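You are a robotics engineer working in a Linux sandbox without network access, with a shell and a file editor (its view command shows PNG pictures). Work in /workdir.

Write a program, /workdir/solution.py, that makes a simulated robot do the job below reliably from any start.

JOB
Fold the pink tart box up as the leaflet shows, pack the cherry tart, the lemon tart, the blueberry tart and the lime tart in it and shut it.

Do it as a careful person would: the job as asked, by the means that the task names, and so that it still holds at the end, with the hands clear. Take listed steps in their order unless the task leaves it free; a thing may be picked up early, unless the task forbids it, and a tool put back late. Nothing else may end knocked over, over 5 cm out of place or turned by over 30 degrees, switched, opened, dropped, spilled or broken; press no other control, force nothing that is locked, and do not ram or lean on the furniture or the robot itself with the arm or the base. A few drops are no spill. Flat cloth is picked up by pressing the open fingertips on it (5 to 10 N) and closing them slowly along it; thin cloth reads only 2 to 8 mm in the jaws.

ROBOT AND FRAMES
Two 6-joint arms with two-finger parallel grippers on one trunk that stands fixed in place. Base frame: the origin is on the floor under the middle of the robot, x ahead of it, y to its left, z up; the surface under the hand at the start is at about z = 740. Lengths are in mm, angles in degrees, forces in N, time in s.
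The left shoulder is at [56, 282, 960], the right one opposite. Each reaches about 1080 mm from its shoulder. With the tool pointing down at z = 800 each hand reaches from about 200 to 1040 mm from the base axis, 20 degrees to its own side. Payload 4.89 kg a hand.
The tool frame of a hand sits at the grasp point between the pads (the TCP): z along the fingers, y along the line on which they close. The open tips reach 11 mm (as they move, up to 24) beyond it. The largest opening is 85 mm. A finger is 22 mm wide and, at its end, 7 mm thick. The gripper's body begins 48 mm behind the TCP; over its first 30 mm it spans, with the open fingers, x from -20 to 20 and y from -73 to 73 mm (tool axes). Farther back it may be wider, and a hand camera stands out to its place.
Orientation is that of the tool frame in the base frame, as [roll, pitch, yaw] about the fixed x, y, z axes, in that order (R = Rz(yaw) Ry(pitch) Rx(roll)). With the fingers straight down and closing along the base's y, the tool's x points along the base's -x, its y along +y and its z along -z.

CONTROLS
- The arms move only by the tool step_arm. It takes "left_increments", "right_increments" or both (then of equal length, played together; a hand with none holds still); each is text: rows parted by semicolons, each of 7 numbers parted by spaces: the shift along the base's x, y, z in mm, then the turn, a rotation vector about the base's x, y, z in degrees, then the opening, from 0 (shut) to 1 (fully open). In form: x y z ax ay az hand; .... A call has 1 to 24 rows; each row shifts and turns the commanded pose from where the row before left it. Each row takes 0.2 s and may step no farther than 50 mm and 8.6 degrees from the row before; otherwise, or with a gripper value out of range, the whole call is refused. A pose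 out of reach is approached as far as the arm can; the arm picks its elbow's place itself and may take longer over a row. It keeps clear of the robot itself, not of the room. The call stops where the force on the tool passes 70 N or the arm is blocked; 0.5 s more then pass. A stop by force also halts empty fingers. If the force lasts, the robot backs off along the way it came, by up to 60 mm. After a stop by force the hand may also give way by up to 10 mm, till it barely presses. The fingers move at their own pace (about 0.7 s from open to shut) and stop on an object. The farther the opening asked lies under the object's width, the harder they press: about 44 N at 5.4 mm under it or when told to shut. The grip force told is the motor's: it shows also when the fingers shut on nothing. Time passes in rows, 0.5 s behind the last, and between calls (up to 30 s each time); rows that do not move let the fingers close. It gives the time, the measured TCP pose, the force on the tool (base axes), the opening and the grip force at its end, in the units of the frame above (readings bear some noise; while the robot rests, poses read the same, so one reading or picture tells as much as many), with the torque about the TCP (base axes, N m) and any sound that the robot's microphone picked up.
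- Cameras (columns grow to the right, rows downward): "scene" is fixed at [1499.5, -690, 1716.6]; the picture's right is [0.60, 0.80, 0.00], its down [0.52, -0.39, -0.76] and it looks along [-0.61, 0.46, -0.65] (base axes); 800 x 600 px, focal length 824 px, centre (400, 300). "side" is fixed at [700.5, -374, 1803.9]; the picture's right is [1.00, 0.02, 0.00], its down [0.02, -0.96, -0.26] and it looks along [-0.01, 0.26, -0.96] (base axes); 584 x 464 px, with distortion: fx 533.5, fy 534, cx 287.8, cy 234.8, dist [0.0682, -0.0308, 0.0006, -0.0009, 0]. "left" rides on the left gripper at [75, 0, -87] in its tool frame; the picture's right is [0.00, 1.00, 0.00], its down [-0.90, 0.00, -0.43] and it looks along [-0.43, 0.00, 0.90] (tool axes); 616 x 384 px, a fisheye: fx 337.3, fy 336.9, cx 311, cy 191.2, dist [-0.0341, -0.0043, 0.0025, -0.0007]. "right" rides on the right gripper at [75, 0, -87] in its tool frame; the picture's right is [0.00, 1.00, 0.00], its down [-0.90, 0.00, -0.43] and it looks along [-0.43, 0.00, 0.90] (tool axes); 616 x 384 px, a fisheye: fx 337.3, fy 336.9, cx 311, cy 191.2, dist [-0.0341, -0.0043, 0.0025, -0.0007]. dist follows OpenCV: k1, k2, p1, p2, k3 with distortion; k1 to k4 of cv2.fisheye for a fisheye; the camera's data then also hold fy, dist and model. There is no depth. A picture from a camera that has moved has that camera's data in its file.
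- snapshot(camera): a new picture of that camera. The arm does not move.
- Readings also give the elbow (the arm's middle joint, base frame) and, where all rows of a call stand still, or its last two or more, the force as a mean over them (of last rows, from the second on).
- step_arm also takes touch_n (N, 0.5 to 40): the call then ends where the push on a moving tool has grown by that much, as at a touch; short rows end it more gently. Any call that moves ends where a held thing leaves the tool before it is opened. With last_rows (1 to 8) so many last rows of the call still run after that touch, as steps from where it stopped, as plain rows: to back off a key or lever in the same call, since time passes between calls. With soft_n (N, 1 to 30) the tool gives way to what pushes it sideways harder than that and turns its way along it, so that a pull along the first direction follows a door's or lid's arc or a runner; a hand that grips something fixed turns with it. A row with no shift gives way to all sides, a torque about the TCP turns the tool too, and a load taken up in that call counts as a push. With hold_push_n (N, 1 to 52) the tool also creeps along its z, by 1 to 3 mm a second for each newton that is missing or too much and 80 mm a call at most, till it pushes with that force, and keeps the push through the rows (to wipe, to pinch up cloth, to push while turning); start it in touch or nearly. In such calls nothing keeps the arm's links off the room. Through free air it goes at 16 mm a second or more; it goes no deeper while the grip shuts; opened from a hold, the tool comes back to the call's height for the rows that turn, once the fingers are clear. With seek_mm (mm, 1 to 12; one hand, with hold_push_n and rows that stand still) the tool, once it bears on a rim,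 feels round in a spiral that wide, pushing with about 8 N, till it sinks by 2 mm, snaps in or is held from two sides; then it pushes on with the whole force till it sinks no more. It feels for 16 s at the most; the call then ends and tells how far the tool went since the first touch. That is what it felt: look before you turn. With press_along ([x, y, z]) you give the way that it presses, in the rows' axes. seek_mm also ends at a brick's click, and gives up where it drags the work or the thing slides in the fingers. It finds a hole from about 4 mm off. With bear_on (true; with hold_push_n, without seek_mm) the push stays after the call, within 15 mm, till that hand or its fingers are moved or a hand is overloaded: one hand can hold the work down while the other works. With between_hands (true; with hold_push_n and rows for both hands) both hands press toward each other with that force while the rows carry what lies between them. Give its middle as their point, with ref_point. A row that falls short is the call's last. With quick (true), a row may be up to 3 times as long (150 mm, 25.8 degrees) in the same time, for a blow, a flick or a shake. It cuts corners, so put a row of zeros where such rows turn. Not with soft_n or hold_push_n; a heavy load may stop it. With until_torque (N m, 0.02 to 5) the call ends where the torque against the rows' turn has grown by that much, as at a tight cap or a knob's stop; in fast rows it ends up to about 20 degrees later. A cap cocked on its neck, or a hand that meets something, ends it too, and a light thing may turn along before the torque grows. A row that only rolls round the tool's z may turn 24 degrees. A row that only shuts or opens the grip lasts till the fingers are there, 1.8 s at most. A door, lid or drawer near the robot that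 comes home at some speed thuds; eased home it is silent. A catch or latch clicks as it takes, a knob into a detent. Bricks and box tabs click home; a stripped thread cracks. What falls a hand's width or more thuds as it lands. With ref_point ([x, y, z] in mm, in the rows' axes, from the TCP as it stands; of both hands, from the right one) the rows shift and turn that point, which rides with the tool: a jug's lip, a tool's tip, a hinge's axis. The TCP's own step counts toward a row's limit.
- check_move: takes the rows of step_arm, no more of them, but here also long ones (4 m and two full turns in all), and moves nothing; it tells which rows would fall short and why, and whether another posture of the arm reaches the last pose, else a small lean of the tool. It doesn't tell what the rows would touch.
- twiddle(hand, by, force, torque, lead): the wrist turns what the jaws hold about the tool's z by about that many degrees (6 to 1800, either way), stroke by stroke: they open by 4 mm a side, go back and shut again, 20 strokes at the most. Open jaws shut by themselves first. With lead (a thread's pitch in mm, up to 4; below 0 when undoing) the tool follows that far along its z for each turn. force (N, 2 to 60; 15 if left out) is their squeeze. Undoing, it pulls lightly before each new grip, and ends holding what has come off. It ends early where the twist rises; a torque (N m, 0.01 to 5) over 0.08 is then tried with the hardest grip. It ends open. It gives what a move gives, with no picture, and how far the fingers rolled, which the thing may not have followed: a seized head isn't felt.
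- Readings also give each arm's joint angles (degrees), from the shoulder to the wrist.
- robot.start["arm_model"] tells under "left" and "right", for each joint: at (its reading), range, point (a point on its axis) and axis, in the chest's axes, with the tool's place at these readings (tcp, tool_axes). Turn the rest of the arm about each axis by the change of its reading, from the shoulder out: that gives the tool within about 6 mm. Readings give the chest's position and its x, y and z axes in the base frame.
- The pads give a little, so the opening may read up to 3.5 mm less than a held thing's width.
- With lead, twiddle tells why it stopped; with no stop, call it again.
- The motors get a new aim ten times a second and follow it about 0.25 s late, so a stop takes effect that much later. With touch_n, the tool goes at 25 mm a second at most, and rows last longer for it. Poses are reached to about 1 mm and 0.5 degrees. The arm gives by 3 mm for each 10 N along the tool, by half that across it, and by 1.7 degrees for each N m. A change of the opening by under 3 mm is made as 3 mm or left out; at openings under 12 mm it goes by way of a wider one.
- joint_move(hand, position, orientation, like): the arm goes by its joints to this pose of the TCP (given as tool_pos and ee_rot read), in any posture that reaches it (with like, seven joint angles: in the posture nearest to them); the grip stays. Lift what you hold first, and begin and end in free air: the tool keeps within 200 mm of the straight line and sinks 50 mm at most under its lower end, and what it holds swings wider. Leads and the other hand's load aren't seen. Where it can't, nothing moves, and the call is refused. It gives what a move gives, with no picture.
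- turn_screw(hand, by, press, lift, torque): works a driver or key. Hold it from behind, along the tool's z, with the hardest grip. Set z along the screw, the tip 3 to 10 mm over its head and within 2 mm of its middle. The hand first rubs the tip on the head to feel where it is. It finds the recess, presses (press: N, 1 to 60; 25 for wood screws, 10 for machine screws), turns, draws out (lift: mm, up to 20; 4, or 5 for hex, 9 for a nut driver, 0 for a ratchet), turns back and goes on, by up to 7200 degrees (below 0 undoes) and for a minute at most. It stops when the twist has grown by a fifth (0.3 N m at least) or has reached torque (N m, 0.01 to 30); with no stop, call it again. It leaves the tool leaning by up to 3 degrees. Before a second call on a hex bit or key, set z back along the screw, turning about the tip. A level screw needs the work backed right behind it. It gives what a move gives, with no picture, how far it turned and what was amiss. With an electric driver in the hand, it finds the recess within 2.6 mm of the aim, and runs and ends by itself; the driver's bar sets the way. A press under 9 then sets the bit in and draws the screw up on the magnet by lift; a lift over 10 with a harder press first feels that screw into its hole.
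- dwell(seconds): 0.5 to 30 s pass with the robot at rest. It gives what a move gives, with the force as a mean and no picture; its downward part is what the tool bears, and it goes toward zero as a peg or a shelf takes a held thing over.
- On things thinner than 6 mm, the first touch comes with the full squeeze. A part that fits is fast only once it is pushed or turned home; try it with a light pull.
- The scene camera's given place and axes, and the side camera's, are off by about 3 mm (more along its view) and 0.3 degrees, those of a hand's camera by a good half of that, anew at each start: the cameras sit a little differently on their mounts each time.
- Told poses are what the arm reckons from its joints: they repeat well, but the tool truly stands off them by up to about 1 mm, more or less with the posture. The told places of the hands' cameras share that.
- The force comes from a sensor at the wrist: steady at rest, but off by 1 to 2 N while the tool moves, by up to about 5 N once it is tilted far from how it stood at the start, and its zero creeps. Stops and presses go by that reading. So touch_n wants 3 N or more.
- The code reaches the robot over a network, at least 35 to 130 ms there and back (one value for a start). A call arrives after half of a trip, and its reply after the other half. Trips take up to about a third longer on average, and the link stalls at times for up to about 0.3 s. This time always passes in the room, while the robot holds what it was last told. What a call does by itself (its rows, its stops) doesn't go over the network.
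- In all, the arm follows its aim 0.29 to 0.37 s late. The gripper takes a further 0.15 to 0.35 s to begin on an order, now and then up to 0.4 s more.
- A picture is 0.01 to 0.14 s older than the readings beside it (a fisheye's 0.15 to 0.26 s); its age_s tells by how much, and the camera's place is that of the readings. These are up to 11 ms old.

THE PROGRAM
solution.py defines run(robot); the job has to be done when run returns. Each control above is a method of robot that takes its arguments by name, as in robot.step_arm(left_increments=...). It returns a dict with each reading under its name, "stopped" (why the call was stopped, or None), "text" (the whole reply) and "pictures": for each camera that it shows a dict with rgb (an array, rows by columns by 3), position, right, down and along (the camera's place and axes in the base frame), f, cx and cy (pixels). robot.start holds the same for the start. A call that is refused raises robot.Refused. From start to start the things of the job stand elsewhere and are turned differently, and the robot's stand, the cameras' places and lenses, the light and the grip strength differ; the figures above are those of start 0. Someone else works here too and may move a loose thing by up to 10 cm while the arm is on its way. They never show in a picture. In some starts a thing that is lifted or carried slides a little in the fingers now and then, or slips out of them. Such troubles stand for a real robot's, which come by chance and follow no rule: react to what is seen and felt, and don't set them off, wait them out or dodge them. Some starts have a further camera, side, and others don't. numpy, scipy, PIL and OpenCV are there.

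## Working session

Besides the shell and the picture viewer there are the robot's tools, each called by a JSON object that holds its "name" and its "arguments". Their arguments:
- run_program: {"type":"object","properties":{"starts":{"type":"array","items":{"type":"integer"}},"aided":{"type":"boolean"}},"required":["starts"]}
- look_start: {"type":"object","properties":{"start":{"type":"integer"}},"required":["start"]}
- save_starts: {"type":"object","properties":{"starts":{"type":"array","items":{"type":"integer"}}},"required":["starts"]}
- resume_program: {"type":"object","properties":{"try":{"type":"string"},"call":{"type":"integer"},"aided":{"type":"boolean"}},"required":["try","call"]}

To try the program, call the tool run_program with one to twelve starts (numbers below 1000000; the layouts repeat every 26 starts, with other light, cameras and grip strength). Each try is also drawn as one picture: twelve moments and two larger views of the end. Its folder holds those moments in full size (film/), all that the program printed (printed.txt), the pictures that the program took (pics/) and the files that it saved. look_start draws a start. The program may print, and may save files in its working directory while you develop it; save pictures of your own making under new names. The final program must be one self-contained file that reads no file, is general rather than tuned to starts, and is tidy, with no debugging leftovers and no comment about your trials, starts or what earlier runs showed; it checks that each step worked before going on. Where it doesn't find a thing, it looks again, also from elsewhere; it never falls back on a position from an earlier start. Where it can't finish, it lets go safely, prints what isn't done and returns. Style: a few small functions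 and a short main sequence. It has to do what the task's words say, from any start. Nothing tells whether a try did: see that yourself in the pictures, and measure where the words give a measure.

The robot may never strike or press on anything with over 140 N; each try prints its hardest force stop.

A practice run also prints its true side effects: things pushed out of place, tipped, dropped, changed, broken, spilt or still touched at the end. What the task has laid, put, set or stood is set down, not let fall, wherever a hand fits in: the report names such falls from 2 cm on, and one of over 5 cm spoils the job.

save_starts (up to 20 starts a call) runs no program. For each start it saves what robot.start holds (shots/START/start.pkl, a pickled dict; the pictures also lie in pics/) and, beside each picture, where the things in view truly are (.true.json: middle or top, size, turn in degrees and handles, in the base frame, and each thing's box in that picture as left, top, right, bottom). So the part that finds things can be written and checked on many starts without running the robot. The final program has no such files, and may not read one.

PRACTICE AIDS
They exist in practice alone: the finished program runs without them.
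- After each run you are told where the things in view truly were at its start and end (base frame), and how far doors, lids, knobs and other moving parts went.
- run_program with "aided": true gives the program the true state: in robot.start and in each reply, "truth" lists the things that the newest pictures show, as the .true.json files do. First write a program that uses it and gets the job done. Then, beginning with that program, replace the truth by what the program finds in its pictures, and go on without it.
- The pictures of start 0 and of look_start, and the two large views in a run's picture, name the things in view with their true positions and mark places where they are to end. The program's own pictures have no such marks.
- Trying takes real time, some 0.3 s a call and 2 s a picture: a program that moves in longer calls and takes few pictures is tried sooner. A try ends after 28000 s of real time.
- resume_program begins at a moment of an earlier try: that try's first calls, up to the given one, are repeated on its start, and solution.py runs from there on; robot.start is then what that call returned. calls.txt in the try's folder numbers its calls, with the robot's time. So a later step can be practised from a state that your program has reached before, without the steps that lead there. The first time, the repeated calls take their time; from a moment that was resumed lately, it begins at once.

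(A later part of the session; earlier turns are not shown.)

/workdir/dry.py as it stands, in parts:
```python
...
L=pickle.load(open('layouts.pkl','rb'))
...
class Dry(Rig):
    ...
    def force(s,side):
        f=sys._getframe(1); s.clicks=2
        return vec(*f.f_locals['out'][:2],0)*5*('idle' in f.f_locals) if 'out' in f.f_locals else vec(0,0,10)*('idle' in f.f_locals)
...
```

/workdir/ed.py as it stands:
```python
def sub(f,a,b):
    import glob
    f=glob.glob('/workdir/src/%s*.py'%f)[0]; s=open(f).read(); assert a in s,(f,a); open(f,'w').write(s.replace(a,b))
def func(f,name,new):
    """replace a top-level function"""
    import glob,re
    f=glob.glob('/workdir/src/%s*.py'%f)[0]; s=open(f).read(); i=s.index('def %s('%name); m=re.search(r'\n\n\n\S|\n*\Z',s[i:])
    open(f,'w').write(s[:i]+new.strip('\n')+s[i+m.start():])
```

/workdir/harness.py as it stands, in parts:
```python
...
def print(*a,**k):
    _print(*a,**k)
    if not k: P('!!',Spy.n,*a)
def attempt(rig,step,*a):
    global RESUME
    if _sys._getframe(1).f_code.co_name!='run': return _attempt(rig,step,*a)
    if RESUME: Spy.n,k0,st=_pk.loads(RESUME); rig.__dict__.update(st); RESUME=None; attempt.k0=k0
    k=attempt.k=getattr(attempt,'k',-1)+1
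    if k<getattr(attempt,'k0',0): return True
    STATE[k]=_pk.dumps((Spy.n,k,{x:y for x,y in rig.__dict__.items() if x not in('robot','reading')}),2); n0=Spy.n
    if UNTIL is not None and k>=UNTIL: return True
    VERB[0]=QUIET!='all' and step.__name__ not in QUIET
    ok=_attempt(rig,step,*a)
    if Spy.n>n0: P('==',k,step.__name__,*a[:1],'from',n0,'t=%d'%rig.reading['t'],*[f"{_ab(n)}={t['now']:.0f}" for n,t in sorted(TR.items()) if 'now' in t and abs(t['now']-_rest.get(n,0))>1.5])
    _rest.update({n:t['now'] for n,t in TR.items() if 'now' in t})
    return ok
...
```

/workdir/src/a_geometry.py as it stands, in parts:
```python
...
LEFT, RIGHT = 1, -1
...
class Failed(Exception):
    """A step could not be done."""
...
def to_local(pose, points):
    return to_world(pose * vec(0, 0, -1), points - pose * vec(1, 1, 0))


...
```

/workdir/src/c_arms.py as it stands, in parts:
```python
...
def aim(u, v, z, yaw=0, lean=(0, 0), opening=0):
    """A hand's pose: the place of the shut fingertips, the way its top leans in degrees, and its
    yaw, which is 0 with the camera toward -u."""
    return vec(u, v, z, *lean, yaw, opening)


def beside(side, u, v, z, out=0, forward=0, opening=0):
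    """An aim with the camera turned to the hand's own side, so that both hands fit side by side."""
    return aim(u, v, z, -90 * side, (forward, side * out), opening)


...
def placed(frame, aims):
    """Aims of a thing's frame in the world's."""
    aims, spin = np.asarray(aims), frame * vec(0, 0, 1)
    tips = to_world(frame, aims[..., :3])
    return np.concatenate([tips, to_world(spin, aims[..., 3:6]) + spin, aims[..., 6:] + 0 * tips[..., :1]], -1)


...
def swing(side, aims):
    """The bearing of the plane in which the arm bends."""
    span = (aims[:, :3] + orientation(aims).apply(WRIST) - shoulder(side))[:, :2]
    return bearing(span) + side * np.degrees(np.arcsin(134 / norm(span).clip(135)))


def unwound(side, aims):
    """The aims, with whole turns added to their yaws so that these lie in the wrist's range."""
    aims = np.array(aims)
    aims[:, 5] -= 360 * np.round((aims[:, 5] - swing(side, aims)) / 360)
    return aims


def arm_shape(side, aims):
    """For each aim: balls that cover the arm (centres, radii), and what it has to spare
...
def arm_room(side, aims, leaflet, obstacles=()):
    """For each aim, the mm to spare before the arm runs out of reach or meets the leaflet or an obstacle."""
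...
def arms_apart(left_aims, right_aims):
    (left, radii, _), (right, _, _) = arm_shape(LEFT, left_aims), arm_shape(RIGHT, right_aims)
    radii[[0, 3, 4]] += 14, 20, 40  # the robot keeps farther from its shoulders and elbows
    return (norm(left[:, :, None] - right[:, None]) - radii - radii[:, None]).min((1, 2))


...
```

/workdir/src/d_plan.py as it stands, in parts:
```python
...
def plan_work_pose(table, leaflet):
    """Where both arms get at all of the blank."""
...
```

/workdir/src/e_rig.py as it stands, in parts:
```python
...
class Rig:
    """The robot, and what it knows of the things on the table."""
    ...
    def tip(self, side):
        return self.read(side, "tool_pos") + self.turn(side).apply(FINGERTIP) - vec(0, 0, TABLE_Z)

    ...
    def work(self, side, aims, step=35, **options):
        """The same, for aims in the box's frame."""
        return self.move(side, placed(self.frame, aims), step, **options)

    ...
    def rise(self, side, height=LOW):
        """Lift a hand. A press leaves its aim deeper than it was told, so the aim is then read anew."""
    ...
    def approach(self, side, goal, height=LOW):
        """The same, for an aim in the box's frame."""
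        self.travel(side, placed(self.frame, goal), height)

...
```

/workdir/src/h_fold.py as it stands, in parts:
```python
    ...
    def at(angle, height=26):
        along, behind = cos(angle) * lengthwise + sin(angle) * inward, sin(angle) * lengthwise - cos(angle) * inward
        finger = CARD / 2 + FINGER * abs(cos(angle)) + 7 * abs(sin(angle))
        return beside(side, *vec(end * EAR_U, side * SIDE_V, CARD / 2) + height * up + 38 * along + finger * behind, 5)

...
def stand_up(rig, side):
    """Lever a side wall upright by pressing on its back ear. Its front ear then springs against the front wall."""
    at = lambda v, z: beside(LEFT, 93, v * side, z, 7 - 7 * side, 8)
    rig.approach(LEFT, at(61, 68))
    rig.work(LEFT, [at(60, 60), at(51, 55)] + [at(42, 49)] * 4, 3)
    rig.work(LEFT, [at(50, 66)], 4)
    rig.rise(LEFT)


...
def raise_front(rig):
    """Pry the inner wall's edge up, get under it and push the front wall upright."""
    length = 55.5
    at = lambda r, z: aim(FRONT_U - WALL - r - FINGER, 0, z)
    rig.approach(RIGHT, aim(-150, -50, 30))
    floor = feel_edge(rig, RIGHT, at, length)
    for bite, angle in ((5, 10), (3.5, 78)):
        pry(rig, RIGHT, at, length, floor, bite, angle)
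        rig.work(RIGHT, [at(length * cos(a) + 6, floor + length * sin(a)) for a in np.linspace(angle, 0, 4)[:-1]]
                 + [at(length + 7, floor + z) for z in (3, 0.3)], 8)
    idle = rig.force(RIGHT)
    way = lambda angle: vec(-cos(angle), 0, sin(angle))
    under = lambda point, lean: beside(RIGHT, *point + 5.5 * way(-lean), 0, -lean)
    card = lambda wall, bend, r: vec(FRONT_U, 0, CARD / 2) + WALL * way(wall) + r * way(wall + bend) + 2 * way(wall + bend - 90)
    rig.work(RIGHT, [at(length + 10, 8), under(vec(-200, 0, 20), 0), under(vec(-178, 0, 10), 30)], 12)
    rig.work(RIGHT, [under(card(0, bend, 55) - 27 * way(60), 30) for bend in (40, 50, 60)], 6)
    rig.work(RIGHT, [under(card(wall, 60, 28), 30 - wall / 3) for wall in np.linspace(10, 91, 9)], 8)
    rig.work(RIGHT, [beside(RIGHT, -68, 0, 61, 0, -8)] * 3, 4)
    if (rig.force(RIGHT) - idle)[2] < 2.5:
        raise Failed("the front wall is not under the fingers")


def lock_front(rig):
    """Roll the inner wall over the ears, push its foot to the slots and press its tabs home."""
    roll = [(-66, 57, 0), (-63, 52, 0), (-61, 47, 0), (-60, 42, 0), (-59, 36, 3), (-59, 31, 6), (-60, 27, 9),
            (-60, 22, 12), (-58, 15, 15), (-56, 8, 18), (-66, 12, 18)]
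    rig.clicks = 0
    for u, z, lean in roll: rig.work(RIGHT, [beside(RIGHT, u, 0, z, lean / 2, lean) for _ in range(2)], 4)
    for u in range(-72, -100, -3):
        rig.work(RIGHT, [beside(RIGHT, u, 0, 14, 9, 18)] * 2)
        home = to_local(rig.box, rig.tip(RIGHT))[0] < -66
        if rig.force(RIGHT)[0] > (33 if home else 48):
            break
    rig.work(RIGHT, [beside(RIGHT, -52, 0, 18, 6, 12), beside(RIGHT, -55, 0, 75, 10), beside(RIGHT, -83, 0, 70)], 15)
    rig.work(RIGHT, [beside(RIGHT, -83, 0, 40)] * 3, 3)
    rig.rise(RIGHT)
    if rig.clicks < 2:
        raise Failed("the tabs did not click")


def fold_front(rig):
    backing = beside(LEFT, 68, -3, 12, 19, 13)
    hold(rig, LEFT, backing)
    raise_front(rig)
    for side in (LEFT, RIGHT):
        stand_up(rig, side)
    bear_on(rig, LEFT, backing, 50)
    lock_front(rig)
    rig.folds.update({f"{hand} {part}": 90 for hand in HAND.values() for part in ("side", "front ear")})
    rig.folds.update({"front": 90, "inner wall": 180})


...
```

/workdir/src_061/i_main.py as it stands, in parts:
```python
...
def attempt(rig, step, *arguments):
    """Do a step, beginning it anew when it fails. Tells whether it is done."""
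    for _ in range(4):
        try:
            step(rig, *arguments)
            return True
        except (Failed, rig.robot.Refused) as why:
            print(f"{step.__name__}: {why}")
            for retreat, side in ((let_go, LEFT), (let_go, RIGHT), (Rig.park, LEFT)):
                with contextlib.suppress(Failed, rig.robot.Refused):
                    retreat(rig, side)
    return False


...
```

{"name": "resume_program", "arguments": {"try": "064_start48", "call": 228, "aided": true}}

```text
start 48: the program ran to its end; ended at 605 s after 53 calls; force stops 0; side effects: tart box is still touched; tart box left back ear is still touched; picture: runs/068_start48/film.png
truly, at the start (base frame, mm): pink tart box middle [652.0, -120.0, 741.0], turned 115.0 degrees; cherry tart middle [264.0, -224.0, 750.0], turned 120.0 degrees; pink tart box inside top [650.0, -121.0, 743.0], turned 115.0 degrees; lemon tart middle [366.0, 91.0, 750.0], turned 16.0 degrees; blueberry tart middle [929.0, -236.0, 750.0], turned -158.0 degrees; lime tart middle [1058.0, -125.0, 750.0], turned 85.0 degrees; box leaflet middle [692.0, 170.0, 873.0], turned 2.0 degrees; pink tart box right side middle [607.0, -23.0, 741.0], turned to -0.0 degrees (shut 90.0, open 0.0); pink tart box left lid wing middle [490.0, -301.0, 741.0], turned to 0.0 degrees (shut 90.0, open 0.0); pink tart box left back ear middle [595.0, -264.0, 741.0], turned to 0.0 degrees (shut 90.0, open 0.0); pink tart box right back ear middle [506.0, -70.0, 741.0], turned to 0.0 degrees (shut 90.0, open 0.0); pink tart box right front ear middle [709.0, 24.0, 741.0], turned to -0.0 degrees (shut 90.0, open 0.0); pink tart box left side middle [696.0, -218.0, 741.0], turned to -0.0 degrees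 (shut 90.0, open 0.0); pink tart box lid middle [452.0, -212.0, 741.0], turned to 0.0 degrees (shut 90.0, open 0.0); pink tart box back wall middle [550.0, -167.0, 741.0], turned to -0.0 degrees (shut 90.0, open 0.0); pink tart box front wall middle [754.0, -74.0, 741.0], turned to -0.0 degrees (shut 90.0, open 0.0)
truly, at the end (base frame, mm): pink tart box middle [512.0, -176.0, 741.0], turned -105.0 degrees; cherry tart middle [393.0, 178.0, 750.0], turned 131.0 degrees; pink tart box inside top [514.0, -176.0, 743.0], turned -105.0 degrees; lemon tart middle [366.0, 91.0, 750.0], turned 16.0 degrees; blueberry tart middle [615.0, 9.0, 750.0], turned -132.0 degrees; lime tart middle [294.0, 48.0, 750.0], turned 132.0 degrees; pink tart box back wall middle [620.0, -205.0, 742.0], turned to 0.1 degrees (shut 90.0, open 0.0); pink tart box left back ear middle [613.0, -147.0, 767.0], turned to 75.9 degrees (shut 90.0, open 0.0); pink tart box right back ear middle [585.0, -252.0, 767.0], turned to 75.9 degrees (shut 90.0, open 0.0); pink tart box wall top middle [431.0, -153.0, 793.0], turned to 90.2 degrees (shut 90.0, open 0.0); pink tart box inner wall middle [435.0, -154.0, 767.0], turned to 89.0 degrees (shut 90.0, open 0.0); pink tart box front wall middle [428.0, -153.0, 767.0], turned to 89.4 degrees (shut 90.0, open 0.0); pink tart box left side middle [534.0, -97.0, 767.0], turned to 89.7 degrees (shut 90.0, open 0.0); pink tart box left front ear middle [445.0, -103.0, 767.0], turned to 89.6 degrees (shut 90.0, open 0.0); pink tart box right front ear middle [418.0, -204.0, 767.0], turned to 89.6 degrees (shut 90.0, open 0.0); pink tart box right side middle [490.0, -254.0, 767.0], turned to 89.3 degrees (shut 90.0, open 0.0)
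truly, parts that move: pink tart box right side turns from 90 (shut) to 0 (open) degrees: -0 at the start, -0 to 90.8 on the way, 89.3 at the end; pink tart box left lid wing turns from 90 (shut) to 0 (open) degrees: 0 at the start, 0 to 0 on the way, 0 at the end; pink tart box left back ear turns from 90 (shut) to 0 (open) degrees: 0 at the start, 0 to 79.2 on the way, 75.9 at the end; pink tart box right back ear turns from 90 (shut) to 0 (open) degrees: 0 at the start, 0 to 76 on the way, 75.9 at the end; pink tart box right front ear turns from 90 (shut) to 0 (open) degrees: -0 at the start, -0 to 111.5 on the way, 89.6 at the end; pink tart box left side turns from 90 (shut) to 0 (open) degrees: -0 at the start, -0 to 89.7 on the way, 89.7 at the end; pink tart box lid turns from 90 (shut) to 0 (open) degrees: 0 at the start, 0 to 0 on the way, -0 at the end; pink tart box back wall turns from 90 (shut) to 0 (open) degrees: -0 at the start, -0 to 0.1 on the way, 0.1 at the end
```

```bash
cd /workdir && ./L 25 '^zz' | cut -c1-130
```

```text
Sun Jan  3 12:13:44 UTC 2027
/workdir/runs/068_start48
254 stand_up l[93.5 42.1 52.7] w0/16.6 F[1 0 6] | 4 -1 0  lfe=108 ls=86 wt=54
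255 stand_up l[93.2 49.8 66.1] w0/18.9 F[0 -1 -1] | 5 -1 0  lfe=98 rfe=108
258 stand_up l[93.2 -42.2 49.5] w0/18.8 F[0 -1 2] | 5 -1 0  lfe=93 rfe=90 rs=91
259 stand_up l[93.5 -50.0 66.8] w0/19.0 F[0 0 0] | 5 -1 0 
262 bear_on l[68.6 -2.7 5.9] w0/16.0 F[-6 3 51] | 5 -1 0  rs=88
263 lock_front r[-66.6 0.4 58.9] w0/20.9 F[-2 -0 7] | 5 -1 0  wt=65
264 lock_front r[-64.2 0.6 54.7] w0/16.1 F[-3 -0 9] | 6 -1 0  iw=12 wt=79
265 lock_front r[-62.7 0.5 52.0] w0/21.1 F[-5 0 15] | 6 -1 0  wt=86
266 lock_front r[-59.8 1.1 47.3] w0/20.6 F[-1 -1 16] | 6 -1 0  iw=29 wt=88
267 lock_front r[-57.6 0.3 38.9] w0/21.0 F[3 1 9] | 6 -1 0  fw=88 iw=46 lfe=90 ls=89 wt=93
268 lock_front r[-57.3 0.3 35.4] w0/21.2 F[4 1 11] | 6 -1 0  iw=53
269 lock_front r[-58.0 0.7 29.8] w0/20.7 F[5 0 8] | 6 -1 0  iw=63
270 lock_front r[-57.9 0.8 25.5] w0/20.8 F[6 1 9] | 6 -1 0  iw=66
271 lock_front r[-55.4 0.7 17.5] w0/20.6 F[5 0 8] | 6 -1 0 
272 lock_front r[-53.5 0.6 11.6] w0/20.4 F[6 1 8] | 6 -1 0 
273 lock_front r[-58.8 0.3 12.7] w0/20.9 F[18 1 -1] | 5 -1 0  iw=90 wt=78
274 lock_front r[-65.4 0.2 13.6] w0/21.2 F[17 1 -4] | 5 -1 0  iw=109 wt=71
275 lock_front r[-65.6 0.1 13.6] w0/20.6 F[25 1 -6] | 5 -1 0 
276 lock_front r[-66.9 0.1 13.7] w0/20.6 F[30 2 -8] | 4 -1 0 
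277 lock_front r[-68.8 0.8 13.7] w0/20.8 F[33 1 -9] | 2 -1 0 
278 lock_front r[-70.7 0.7 13.6] w0/20.7 F[35 2 -9] | -1 -1 0 
279 lock_front r[-83.9 -0.5 69.5] w0/20.2 F[-0 0 0] | -1 -1 0  iw=104 wt=74
280 lock_front r[-82.5 -0.1 53.1] w0/16.3 F[-2 -7 36] | 0 -1 0  iw=89 wt=90 heard: click, click click, click
== 10 fold_front from 228 t=605 fw=89 iw=89 lbe=76 lfe=90 ls=90 rbe=76 rfe=90 rs=89 wt=90
calls 281
```

```bash
cd /workdir && python3 - <<'E'
from ed import *
sub('h','beside(LEFT, 93, v * side','beside(LEFT, 92, v * side')
sub('h','[at(60, 60), at(51, 55)] + [at(42, 49)] * 4','[at(60, 59), at(51, 54)] + [at(42, 47.5)] * 4')
sub('h','[beside(RIGHT, -68, 0, 61, 0, -8)] * 3','[beside(RIGHT, -72, 0, 61, 0, -8)] * 3')
sub('h','backing = beside(LEFT, 68,','backing = beside(LEFT, 66,')
func('h','lock_front','''def lock_front(rig):
    """Roll the inner wall over the ears, push its foot to the slots and press its tabs home."""
    roll = [(-69, 57, 0), (-66, 52, 0), (-64, 47, 0), (-63, 42, 0), (-62, 36, 3), (-62, 31, 6), (-63, 27, 9),
            (-63, 22, 12), (-61, 15, 15), (-59, 8, 18), (-69, 12, 18)]
    rig.clicks = 0
    for part in (roll[:4], roll[4:]):
        rig.work(RIGHT, [beside(RIGHT, u, 0, z, lean / 2, lean) for u, z, lean in part for _ in range(2)], 4)
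        if rig.force(RIGHT)[2] > 28:
            raise Failed("an ear props the inner wall up")
    for u in range(-75, -103, -3):
        rig.work(RIGHT, [beside(RIGHT, u, 0, 14, 9, 18)] * 2)
        home = to_local(rig.box, rig.tip(RIGHT))[0] < -69
        if rig.force(RIGHT)[0] > (33 if home else 48):
            break
    rig.work(RIGHT, [beside(RIGHT, -55, 0, 18, 6, 12), beside(RIGHT, -58, 0, 75, 10), beside(RIGHT, -86, 0, 70)], 15)
    rig.work(RIGHT, [beside(RIGHT, -86, 0, 40)] * 3, 3)
    rig.rise(RIGHT)
    if rig.clicks < 2:
        raise Failed("the tabs did not click")
''')
sub('i','''((let_go, LEFT), (let_go, RIGHT), (Rig.park, LEFT))''','''((let_go, -(rig.holder or RIGHT)), (let_go, rig.holder or RIGHT), (Rig.park, LEFT))''')
E
sed -i "s/VERB\[0\]=QUIET!='all' and step.__name__ not in QUIET/VERB[0]=step.__name__ in QUIET.split() if isinstance(QUIET,str) else step.__name__ not in QUIET/" harness.py
ONE=1 ./R 064_start48 10 11
```

```text
064_start48 call 228
```

{"name": "resume_program", "arguments": {"try": "064_start48", "call": 228, "aided": true}}

```text
start 48: the program ran to its end; ended at 595 s after 40 calls; force stops 0; side effects: none; picture: runs/069_start48/film.png
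truly, at the start (base frame, mm): pink tart box middle [652.0, -120.0, 741.0], turned 115.0 degrees; cherry tart middle [264.0, -224.0, 750.0], turned 120.0 degrees; pink tart box inside top [650.0, -121.0, 743.0], turned 115.0 degrees; lemon tart middle [366.0, 91.0, 750.0], turned 16.0 degrees; blueberry tart middle [929.0, -236.0, 750.0], turned -158.0 degrees; lime tart middle [1058.0, -125.0, 750.0], turned 85.0 degrees; box leaflet middle [692.0, 170.0, 873.0], turned 2.0 degrees; pink tart box right side middle [607.0, -23.0, 741.0], turned to -0.0 degrees (shut 90.0, open 0.0); pink tart box left lid wing middle [490.0, -301.0, 741.0], turned to 0.0 degrees (shut 90.0, open 0.0); pink tart box left back ear middle [595.0, -264.0, 741.0], turned to 0.0 degrees (shut 90.0, open 0.0); pink tart box right back ear middle [506.0, -70.0, 741.0], turned to 0.0 degrees (shut 90.0, open 0.0); pink tart box right front ear middle [709.0, 24.0, 741.0], turned to -0.0 degrees (shut 90.0, open 0.0); pink tart box left side middle [696.0, -218.0, 741.0], turned to -0.0 degrees (shut 90.0, open 0.0); pink tart box lid middle [452.0, -212.0, 741.0], turned to 0.0 degrees (shut 90.0, open 0.0); pink tart box back wall middle [550.0, -167.0, 741.0], turned to -0.0 degrees (shut 90.0, open 0.0); pink tart box front wall middle [754.0, -74.0, 741.0], turned to -0.0 degrees (shut 90.0, open 0.0)
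truly, at the end (base frame, mm): pink tart box middle [515.0, -175.0, 742.0], turned -105.0 degrees; cherry tart middle [393.0, 178.0, 750.0], turned 131.0 degrees; pink tart box inside top [517.0, -176.0, 743.0], turned -105.0 degrees; lemon tart middle [366.0, 91.0, 750.0], turned 16.0 degrees; blueberry tart middle [615.0, 9.0, 750.0], turned -132.0 degrees; lime tart middle [294.0, 48.0, 750.0], turned 132.0 degrees; pink tart box inner wall middle [408.0, -147.0, 814.0], turned to 2.9 degrees (shut 90.0, open 0.0); pink tart box wall top middle [403.0, -145.0, 786.0], turned to 44.5 degrees (shut 90.0, open 0.0); pink tart box front wall middle [417.0, -149.0, 762.0], turned to 53.3 degrees (shut 90.0, open 0.0); pink tart box left front ear middle [444.0, -93.0, 774.0], turned to 76.5 degrees (shut 90.0, open 0.0); pink tart box right front ear middle [413.0, -211.0, 773.0], turned to 76.8 degrees (shut 90.0, open 0.0); pink tart box left side middle [538.0, -90.0, 766.0], turned to 74.7 degrees (shut 90.0, open 0.0); pink tart box right side middle [493.0, -260.0, 766.0], turned to 75.2 degrees (shut 90.0, open 0.0); pink tart box left back ear middle [618.0, -139.0, 773.0], turned to 77.2 degrees (shut 90.0, open 0.0); pink tart box right back ear middle [588.0, -258.0, 773.0], turned to 73.4 degrees (shut 90.0, open 0.0); pink tart box back wall middle [624.0, -204.0, 741.0], turned to -0.0 degrees (shut 90.0, open 0.0)
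truly, parts that move: pink tart box right side turns from 90 (shut) to 0 (open) degrees: -0 at the start, -0 to 89.7 on the way, 75.2 at the end; pink tart box left lid wing turns from 90 (shut) to 0 (open) degrees: 0 at the start, 0 to 0 on the way, 0 at the end; pink tart box left back ear turns from 90 (shut) to 0 (open) degrees: 0 at the start, 0 to 79 on the way, 77.2 at the end; pink tart box right back ear turns from 90 (shut) to 0 (open) degrees: 0 at the start, 0 to 75.8 on the way, 73.4 at the end; pink tart box right front ear turns from 90 (shut) to 0 (open) degrees: -0 at the start, -0 to 110.5 on the way, 76.8 at the end; pink tart box left side turns from 90 (shut) to 0 (open) degrees: -0 at the start, -0 to 91.3 on the way, 74.7 at the end; pink tart box lid turns from 90 (shut) to 0 (open) degrees: 0 at the start, 0 to 0 on the way, -0 at the end; pink tart box back wall turns from 90 (shut) to 0 (open) degrees: -0 at the start, -0 to -0 on the way, -0 at the end
fold_front: an ear props the inner wall up
Not done: fold_front, fold_wing, fold_wing, fold_flap, raise_back, pack, pack, pack, pack, shut
```

```bash
cd /workdir && ./L 19 '^zz' | cut -c1-130
```

```text
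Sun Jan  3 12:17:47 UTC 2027
/workdir/runs/069_start48
edge -0.2 floor 0.3 over -129
244 pry r[-202.6 0.4 7.6] w0/15.9 F[-12 0 0] | 2 -0 0  fw=3
245 raise_front r[-211.1 0.3 0.6] w0/20.9 F[-0 0 0] | 2 -0 0 
246 pry r[-160.2 0.5 51.4] w0/16.4 F[-3 0 1] | 2 -0 0  fw=10 iw=14 wt=55
247 raise_front r[-211.8 0.8 0.4] w0/20.8 F[-0 0 0] | 2 -0 0  fw=-0 iw=2 wt=25
248 raise_front r[-183.3 -0.3 6.8] w0/20.2 F[-0 -1 -1] | 3 -1 0 
249 raise_front r[-159.1 0.2 21.8] w0/20.7 F[-2 -1 -1] | 3 -1 0  fw=8 iw=9 wt=44
250 raise_front r[-68.8 -0.2 68.3] w0/20.7 F[-2 -2 3] | 3 -1 0  fw=92 lfe=106 rfe=106 rs=73
251 raise_front r[-72.7 0.4 63.1] w0/21.4 F[-1 -0 6] | 3 -1 0  wt=42
254 stand_up l[92.1 42.1 50.1] w0/19.1 F[1 -0 4] | 5 -1 0  lfe=92 ls=91 wt=49
255 stand_up l[92.0 50.0 66.8] w0/18.8 F[0 -0 -1] | 5 -1 0 
258 stand_up l[91.4 -41.9 49.1] w0/18.3 F[0 -0 1] | 6 -0 0  rfe=101 rs=77
259 stand_up l[92.4 -50.3 67.3] w0/18.8 F[-1 -0 -0] | 6 -0 0 
262 bear_on l[66.7 -3.6 6.1] w0/16.4 F[-4 -0 50] | 6 -0 0 
263 lock_front r[-66.7 0.7 53.1] w0/15.9 F[-13 -4 32] | 6 -0 0  iw=3 lfe=110 rfe=110 rs=90 wt=88
!! 263 fold_front: an ear props the inner wall up
== 10 fold_front from 228 t=595 fw=53 iw=3 lbe=77 lfe=76 ls=75 rbe=73 rfe=77 rs=75 wt=44
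!! 268 Not done: fold_front, fold_wing, fold_wing, fold_flap, raise_back, pack, pack, pack, pack, shut
calls 268
```

```bash
cd /workdir && python3 - <<'E'
from ed import *
func('h','stand_up','''def stand_up(rig, side):
    """Lever a side wall upright by pressing on its back ear. Its front ear then springs against the front wall."""
    at = lambda v, z: aim(95, v * side, z, -170, (8, 7 - 7 * side))
    rig.approach(LEFT, at(62, 68))
    rig.work(LEFT, [at(61, 59), at(53, 54)] + [at(45, 47.5)] * 4, 3)
    rig.work(LEFT, [at(52, 66)], 4)
    rig.rise(LEFT)
''')
E
ONE=1 ./R 064_start48 10 11; python3 - <<'E'
import os; os.chdir('/workdir')
from dry import *
o=[]
for n in range(0,126,3):
    tb,b,l,T=L[n]
    try: w=plan_work_pose(tb,l)
    except Failed: continue
    A=placed(w,[aim(95,v*s,z,-170,(8,7-7*s)) for s in(1,-1) for v,z in((45,47),(62,100))])
    c,r,sp=arm_shape(LEFT,A)
    o.append((arm_room(LEFT,A,l).min(),arms_apart(A,placed(w,[beside(RIGHT,-72,0,61,0,-8)])).min(),(unwound(LEFT,A)[:,5]-swing(LEFT,A)).min(),(unwound(LEFT,A)[:,5]-swing(LEFT,A)).max()))
print(np.min(o,0),np.max(o,0))
E
```

```text
064_start48 call 228
[  -9.65316965   36.33686559 -176.93063393 -172.48952746] [ 136.4939139    65.70248412 -145.23381212 -141.51409526]
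```

{"name": "resume_program", "arguments": {"try": "064_start48", "call": 228, "aided": true}}

```text
start 48: the program ran to its end; ended at 615 s after 48 calls; force stops 0; side effects: none; picture: runs/070_start48/film.png
truly, at the start (base frame, mm): pink tart box middle [652.0, -120.0, 741.0], turned 115.0 degrees; cherry tart middle [264.0, -224.0, 750.0], turned 120.0 degrees; pink tart box inside top [650.0, -121.0, 743.0], turned 115.0 degrees; lemon tart middle [366.0, 91.0, 750.0], turned 16.0 degrees; blueberry tart middle [929.0, -236.0, 750.0], turned -158.0 degrees; lime tart middle [1058.0, -125.0, 750.0], turned 85.0 degrees; box leaflet middle [692.0, 170.0, 873.0], turned 2.0 degrees; pink tart box right side middle [607.0, -23.0, 741.0], turned to -0.0 degrees (shut 90.0, open 0.0); pink tart box left lid wing middle [490.0, -301.0, 741.0], turned to 0.0 degrees (shut 90.0, open 0.0); pink tart box left back ear middle [595.0, -264.0, 741.0], turned to 0.0 degrees (shut 90.0, open 0.0); pink tart box right back ear middle [506.0, -70.0, 741.0], turned to 0.0 degrees (shut 90.0, open 0.0); pink tart box right front ear middle [709.0, 24.0, 741.0], turned to -0.0 degrees (shut 90.0, open 0.0); pink tart box left side middle [696.0, -218.0, 741.0], turned to -0.0 degrees (shut 90.0, open 0.0); pink tart box lid middle [452.0, -212.0, 741.0], turned to 0.0 degrees (shut 90.0, open 0.0); pink tart box back wall middle [550.0, -167.0, 741.0], turned to -0.0 degrees (shut 90.0, open 0.0); pink tart box front wall middle [754.0, -74.0, 741.0], turned to -0.0 degrees (shut 90.0, open 0.0)
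truly, at the end (base frame, mm): pink tart box middle [510.0, -173.0, 742.0], turned -106.0 degrees; cherry tart middle [393.0, 178.0, 750.0], turned 131.0 degrees; pink tart box inside top [512.0, -174.0, 743.0], turned -106.0 degrees; lemon tart middle [366.0, 91.0, 750.0], turned 16.0 degrees; blueberry tart middle [615.0, 9.0, 750.0], turned -132.0 degrees; lime tart middle [294.0, 48.0, 750.0], turned 132.0 degrees; pink tart box inner wall middle [420.0, -147.0, 802.0], turned to 47.7 degrees (shut 90.0, open 0.0); pink tart box wall top middle [399.0, -141.0, 786.0], turned to 47.7 degrees (shut 90.0, open 0.0); pink tart box front wall middle [413.0, -145.0, 762.0], turned to 53.7 degrees (shut 90.0, open 0.0); pink tart box right front ear middle [408.0, -206.0, 773.0], turned to 77.0 degrees (shut 90.0, open 0.0); pink tart box left front ear middle [441.0, -90.0, 774.0], turned to 76.7 degrees (shut 90.0, open 0.0); pink tart box right side middle [486.0, -258.0, 766.0], turned to 75.2 degrees (shut 90.0, open 0.0); pink tart box left side middle [535.0, -88.0, 766.0], turned to 74.7 degrees (shut 90.0, open 0.0); pink tart box right back ear middle [580.0, -257.0, 773.0], turned to 75.6 degrees (shut 90.0, open 0.0); pink tart box left back ear middle [615.0, -139.0, 773.0], turned to 74.8 degrees (shut 90.0, open 0.0); pink tart box back wall middle [618.0, -204.0, 741.0], turned to -0.0 degrees (shut 90.0, open 0.0)
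truly, parts that move: pink tart box right side turns from 90 (shut) to 0 (open) degrees: -0 at the start, -0 to 90.9 on the way, 75.2 at the end; pink tart box left lid wing turns from 90 (shut) to 0 (open) degrees: 0 at the start, 0 to 0 on the way, 0 at the end; pink tart box left back ear turns from 90 (shut) to 0 (open) degrees: 0 at the start, 0 to 77.7 on the way, 74.8 at the end; pink tart box right back ear turns from 90 (shut) to 0 (open) degrees: 0 at the start, 0 to 75.8 on the way, 75.6 at the end; pink tart box right front ear turns from 90 (shut) to 0 (open) degrees: -0 at the start, -0 to 108.8 on the way, 77 at the end; pink tart box left side turns from 90 (shut) to 0 (open) degrees: -0 at the start, -0 to 90.4 on the way, 74.7 at the end; pink tart box lid turns from 90 (shut) to 0 (open) degrees: 0 at the start, 0 to 0 on the way, -0 at the end; pink tart box back wall turns from 90 (shut) to 0 (open) degrees: -0 at the start, -0 to 0.1 on the way, -0 at the end
fold_front: the tabs did not click
Not done: fold_front, fold_wing, fold_wing, fold_flap, raise_back, pack, pack, pack, pack, shut
```

```bash
cd /workdir && ./L 17 '^zz' | cut -c1-130
```

```text
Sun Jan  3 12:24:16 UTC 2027
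/workdir/runs/070_start48
255 stand_up l[95.2 52.6 66.2] w0/18.8 F[-0 -1 -0] | 4 -1 0  fw=91 lfe=98
258 stand_up l[95.3 -44.4 50.5] w0/18.3 F[-0 0 4] | 5 -1 0  lfe=90 rfe=90 rs=91
259 stand_up l[94.4 -51.8 66.8] w0/19.0 F[-0 0 0] | 5 -1 0 
262 bear_on l[66.2 -3.8 5.9] w0/16.0 F[-4 -0 50] | 5 -1 0  rs=88
263 lock_front r[-63.0 0.6 48.3] w0/20.2 F[-2 -1 17] | 5 -1 0  iw=16 wt=98
264 lock_front r[-56.8 0.2 16.0] w0/20.7 F[29 1 4] | 4 -1 0  iw=65
265 lock_front r[-60.4 0.5 18.3] w0/20.9 F[37 3 3] | 0 -1 0  wt=94
266 lock_front r[-63.4 0.4 20.0] w0/20.9 F[36 1 7] | -1 0 -1  iw=68
267 lock_front r[-64.6 0.5 20.5] w0/20.4 F[39 2 7] | -2 -0 -1  iw=74 wt=89
268 lock_front r[-66.7 0.8 20.8] w0/20.1 F[43 -0 9] | -3 -0 -1  iw=82 wt=84
269 lock_front r[-69.6 0.8 21.1] w0/20.5 F[44 2 9] | -4 -1 -1  iw=90 lbe=75 wt=78
270 lock_front r[-87.5 -0.3 70.0] w0/20.3 F[0 -0 -0] | -3 -0 -1  fw=53 iw=47 rfe=78 rs=77 wt=54
271 lock_front r[-80.8 0.2 62.4] w0/16.4 F[5 -10 58] | -3 -0 -1  fw=59 iw=71 rfe=86 wt=35
!! 272 fold_front: the tabs did not click
== 10 fold_front from 228 t=614 fw=54 iw=48 lbe=75 lfe=77 ls=75 rbe=76 rfe=77 rs=75 wt=48
!! 276 Not done: fold_front, fold_wing, fold_wing, fold_flap, raise_back, pack, pack, pack, pack, shut
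calls 276
```

```bash
cd /workdir && python3 - <<'E'
from ed import *
sub('h','z, -170, (8','z, -158, (8')
func('h','lock_front','''def roll_front(rig):
    """Roll the inner wall over the ears and down to the floor."""
    roll = [(-69, 57, 0), (-66, 52, 0), (-64, 47, 0), (-63, 42, 0), (-62, 36, 3), (-62, 31, 6), (-63, 27, 9),
            (-63, 22, 12), (-61, 15, 15), (-59, 8, 18)]
    for part in (roll[:4], roll[4:]):
        rig.work(RIGHT, [beside(RIGHT, u, 0, z, lean / 2, lean) for u, z, lean in part for _ in range(2)], 4)
        if rig.force(RIGHT)[2] > 28:
            raise Failed("an ear props the inner wall up")


def lock_front(rig):
    """Push the inner wall's foot to the slots, again and again till it goes no farther, and press its tabs home."""
    at = lambda u: beside(RIGHT, u, 0, 9, 9, 18)
    rig.clicks, last, foot = 0, 0, -58
    while foot < last - 3 and foot > -95:
        rig.work(RIGHT, [at(foot + 1)] * 3, 4)
        for u in foot - np.arange(10, 40, 3):
            rig.work(RIGHT, [at(u)] * 2, 4)
            if rig.force(RIGHT)[0] > 32:
                break
        last, foot = foot, to_local(rig.box, rig.tip(RIGHT))[0]
    rig.work(RIGHT, [beside(RIGHT, foot + 16, 0, 18, 6, 12), beside(RIGHT, foot + 13, 0, 75, 10),
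                     beside(RIGHT, foot - 14, 0, 70)], 15)
    rig.work(RIGHT, [beside(RIGHT, foot - 14, 0, 40)] * 3, 3)
    rig.rise(RIGHT)
    if rig.clicks < 2:
        raise Failed("the tabs did not click")
''')
sub('h','''    lock_front(rig)
''','''    roll_front(rig)
    lock_front(rig)
''')
E
ONE=1 ./R 064_start48 10 11
```

```text
064_start48 call 228
```

{"name": "resume_program", "arguments": {"try": "064_start48", "call": 228, "aided": true}}

```text
start 48: the program ran to its end; ended at 609 s after 49 calls; force stops 0; side effects: tart box is still touched; tart box left back ear is still touched; picture: runs/071_start48/film.png
truly, at the start (base frame, mm): pink tart box middle [652.0, -120.0, 741.0], turned 115.0 degrees; cherry tart middle [264.0, -224.0, 750.0], turned 120.0 degrees; pink tart box inside top [650.0, -121.0, 743.0], turned 115.0 degrees; lemon tart middle [366.0, 91.0, 750.0], turned 16.0 degrees; blueberry tart middle [929.0, -236.0, 750.0], turned -158.0 degrees; lime tart middle [1058.0, -125.0, 750.0], turned 85.0 degrees; box leaflet middle [692.0, 170.0, 873.0], turned 2.0 degrees; pink tart box right side middle [607.0, -23.0, 741.0], turned to -0.0 degrees (shut 90.0, open 0.0); pink tart box left lid wing middle [490.0, -301.0, 741.0], turned to 0.0 degrees (shut 90.0, open 0.0); pink tart box left back ear middle [595.0, -264.0, 741.0], turned to 0.0 degrees (shut 90.0, open 0.0); pink tart box right back ear middle [506.0, -70.0, 741.0], turned to 0.0 degrees (shut 90.0, open 0.0); pink tart box right front ear middle [709.0, 24.0, 741.0], turned to -0.0 degrees (shut 90.0, open 0.0); pink tart box left side middle [696.0, -218.0, 741.0], turned to -0.0 degrees (shut 90.0, open 0.0); pink tart box lid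 middle [452.0, -212.0, 741.0], turned to 0.0 degrees (shut 90.0, open 0.0); pink tart box back wall middle [550.0, -167.0, 741.0], turned to -0.0 degrees (shut 90.0, open 0.0); pink tart box front wall middle [754.0, -74.0, 741.0], turned to -0.0 degrees (shut 90.0, open 0.0)
truly, at the end (base frame, mm): pink tart box middle [513.0, -175.0, 741.0], turned -105.0 degrees; cherry tart middle [393.0, 178.0, 750.0], turned 131.0 degrees; pink tart box inside top [515.0, -176.0, 743.0], turned -105.0 degrees; lemon tart middle [366.0, 91.0, 750.0], turned 16.0 degrees; blueberry tart middle [615.0, 9.0, 750.0], turned -132.0 degrees; lime tart middle [294.0, 48.0, 750.0], turned 132.0 degrees; pink tart box back wall middle [621.0, -205.0, 741.0], turned to 0.0 degrees (shut 90.0, open 0.0); pink tart box left back ear middle [614.0, -147.0, 767.0], turned to 75.8 degrees (shut 90.0, open 0.0); pink tart box right back ear middle [586.0, -252.0, 767.0], turned to 75.3 degrees (shut 90.0, open 0.0); pink tart box wall top middle [433.0, -153.0, 792.0], turned to 90.7 degrees (shut 90.0, open 0.0); pink tart box front wall middle [429.0, -152.0, 767.0], turned to 89.4 degrees (shut 90.0, open 0.0); pink tart box inner wall middle [436.0, -154.0, 767.0], turned to 88.5 degrees (shut 90.0, open 0.0); pink tart box left side middle [535.0, -97.0, 767.0], turned to 89.8 degrees (shut 90.0, open 0.0); pink tart box right side middle [491.0, -254.0, 767.0], turned to 89.6 degrees (shut 90.0, open 0.0); pink tart box left front ear middle [447.0, -103.0, 767.0], turned to 89.6 degrees (shut 90.0, open 0.0); pink tart box right front ear middle [419.0, -204.0, 767.0], turned to 89.6 degrees (shut 90.0, open 0.0)
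truly, parts that move: pink tart box right side turns from 90 (shut) to 0 (open) degrees: -0 at the start, -0 to 90.9 on the way, 89.6 at the end; pink tart box left lid wing turns from 90 (shut) to 0 (open) degrees: 0 at the start, 0 to 0 on the way, 0 at the end; pink tart box left back ear turns from 90 (shut) to 0 (open) degrees: 0 at the start, 0 to 78.3 on the way, 75.8 at the end; pink tart box right back ear turns from 90 (shut) to 0 (open) degrees: 0 at the start, 0 to 75.8 on the way, 75.3 at the end; pink tart box right front ear turns from 90 (shut) to 0 (open) degrees: -0 at the start, -0 to 108.8 on the way, 89.6 at the end; pink tart box left side turns from 90 (shut) to 0 (open) degrees: -0 at the start, -0 to 89.9 on the way, 89.8 at the end; pink tart box lid turns from 90 (shut) to 0 (open) degrees: 0 at the start, 0 to 0 on the way, -0 at the end; pink tart box back wall turns from 90 (shut) to 0 (open) degrees: -0 at the start, -0 to -0 on the way, 0 at the end
```

```bash
cd /workdir && ./L 23 '^zz' | cut -c1-130
```

```text
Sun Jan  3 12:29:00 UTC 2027
/workdir/runs/071_start48
250 raise_front r[-68.8 -0.0 68.6] w0/20.8 F[-2 1 4] | 3 -1 0  fw=92 lfe=106 rfe=106 rs=73
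251 raise_front r[-72.6 0.4 63.5] w0/20.6 F[-0 0 6] | 3 -1 0 
254 stand_up l[95.4 44.7 50.7] w0/16.0 F[1 -2 6] | 3 -1 0  lfe=100 ls=90 wt=49
255 stand_up l[95.3 52.6 66.5] w0/18.9 F[-0 -1 -0] | 5 -1 0  lfe=95
258 stand_up l[95.7 -44.3 49.9] w0/18.9 F[-1 0 3] | 5 -1 0  lfe=90 rfe=90 rs=91
259 stand_up l[94.7 -51.6 66.9] w0/18.9 F[-0 0 -0] | 5 -1 0 
262 bear_on l[65.8 -3.5 6.2] w0/16.5 F[-8 1 50] | 5 -1 0  rs=88
263 roll_front r[-63.6 1.0 49.1] w0/20.5 F[-3 0 19] | 5 -1 0  iw=17 wt=95
264 roll_front r[-54.4 0.7 13.9] w0/20.5 F[10 1 15] | 5 -1 0  fw=89 iw=63
265 lock_front r[-54.0 0.7 13.0] w0/20.5 F[7 -0 11] | 5 -1 0 
266 lock_front r[-55.1 0.6 13.2] w0/20.5 F[32 2 4] | 5 -1 0 
267 lock_front r[-59.9 1.0 14.1] w0/20.3 F[28 1 6] | 3 -1 0  iw=84 wt=82
268 lock_front r[-62.1 0.7 14.2] w0/20.4 F[30 0 7] | 3 -1 0  iw=94 wt=76
269 lock_front r[-65.9 0.7 14.4] w0/20.5 F[28 1 7] | 3 -1 0  iw=106 wt=70
270 lock_front r[-68.0 0.8 13.9] w0/20.8 F[31 -2 6] | 3 -1 0 
271 lock_front r[-68.3 0.8 13.8] w0/20.4 F[37 0 4] | 2 -1 0  wt=73
272 lock_front r[-68.2 0.4 8.7] w0/20.8 F[1 -0 0] | 2 -1 0  iw=99 wt=81 heard: click, click click, click
273 lock_front r[-68.5 0.6 8.8] w0/20.1 F[29 -1 -7] | 2 -1 0 
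274 lock_front r[-69.5 1.5 8.9] w0/20.5 F[35 1 -9] | 0 -1 -1 
275 lock_front r[-84.7 0.4 69.6] w0/20.5 F[0 0 0] | 1 -0 0 
276 lock_front r[-82.8 0.9 52.9] w0/16.3 F[-1 -4 34] | 1 -0 0  iw=89 wt=91
== 10 fold_front from 228 t=608 fw=89 iw=88 lbe=76 lfe=90 ls=90 rbe=75 rfe=90 rs=90 wt=91
calls 277
```

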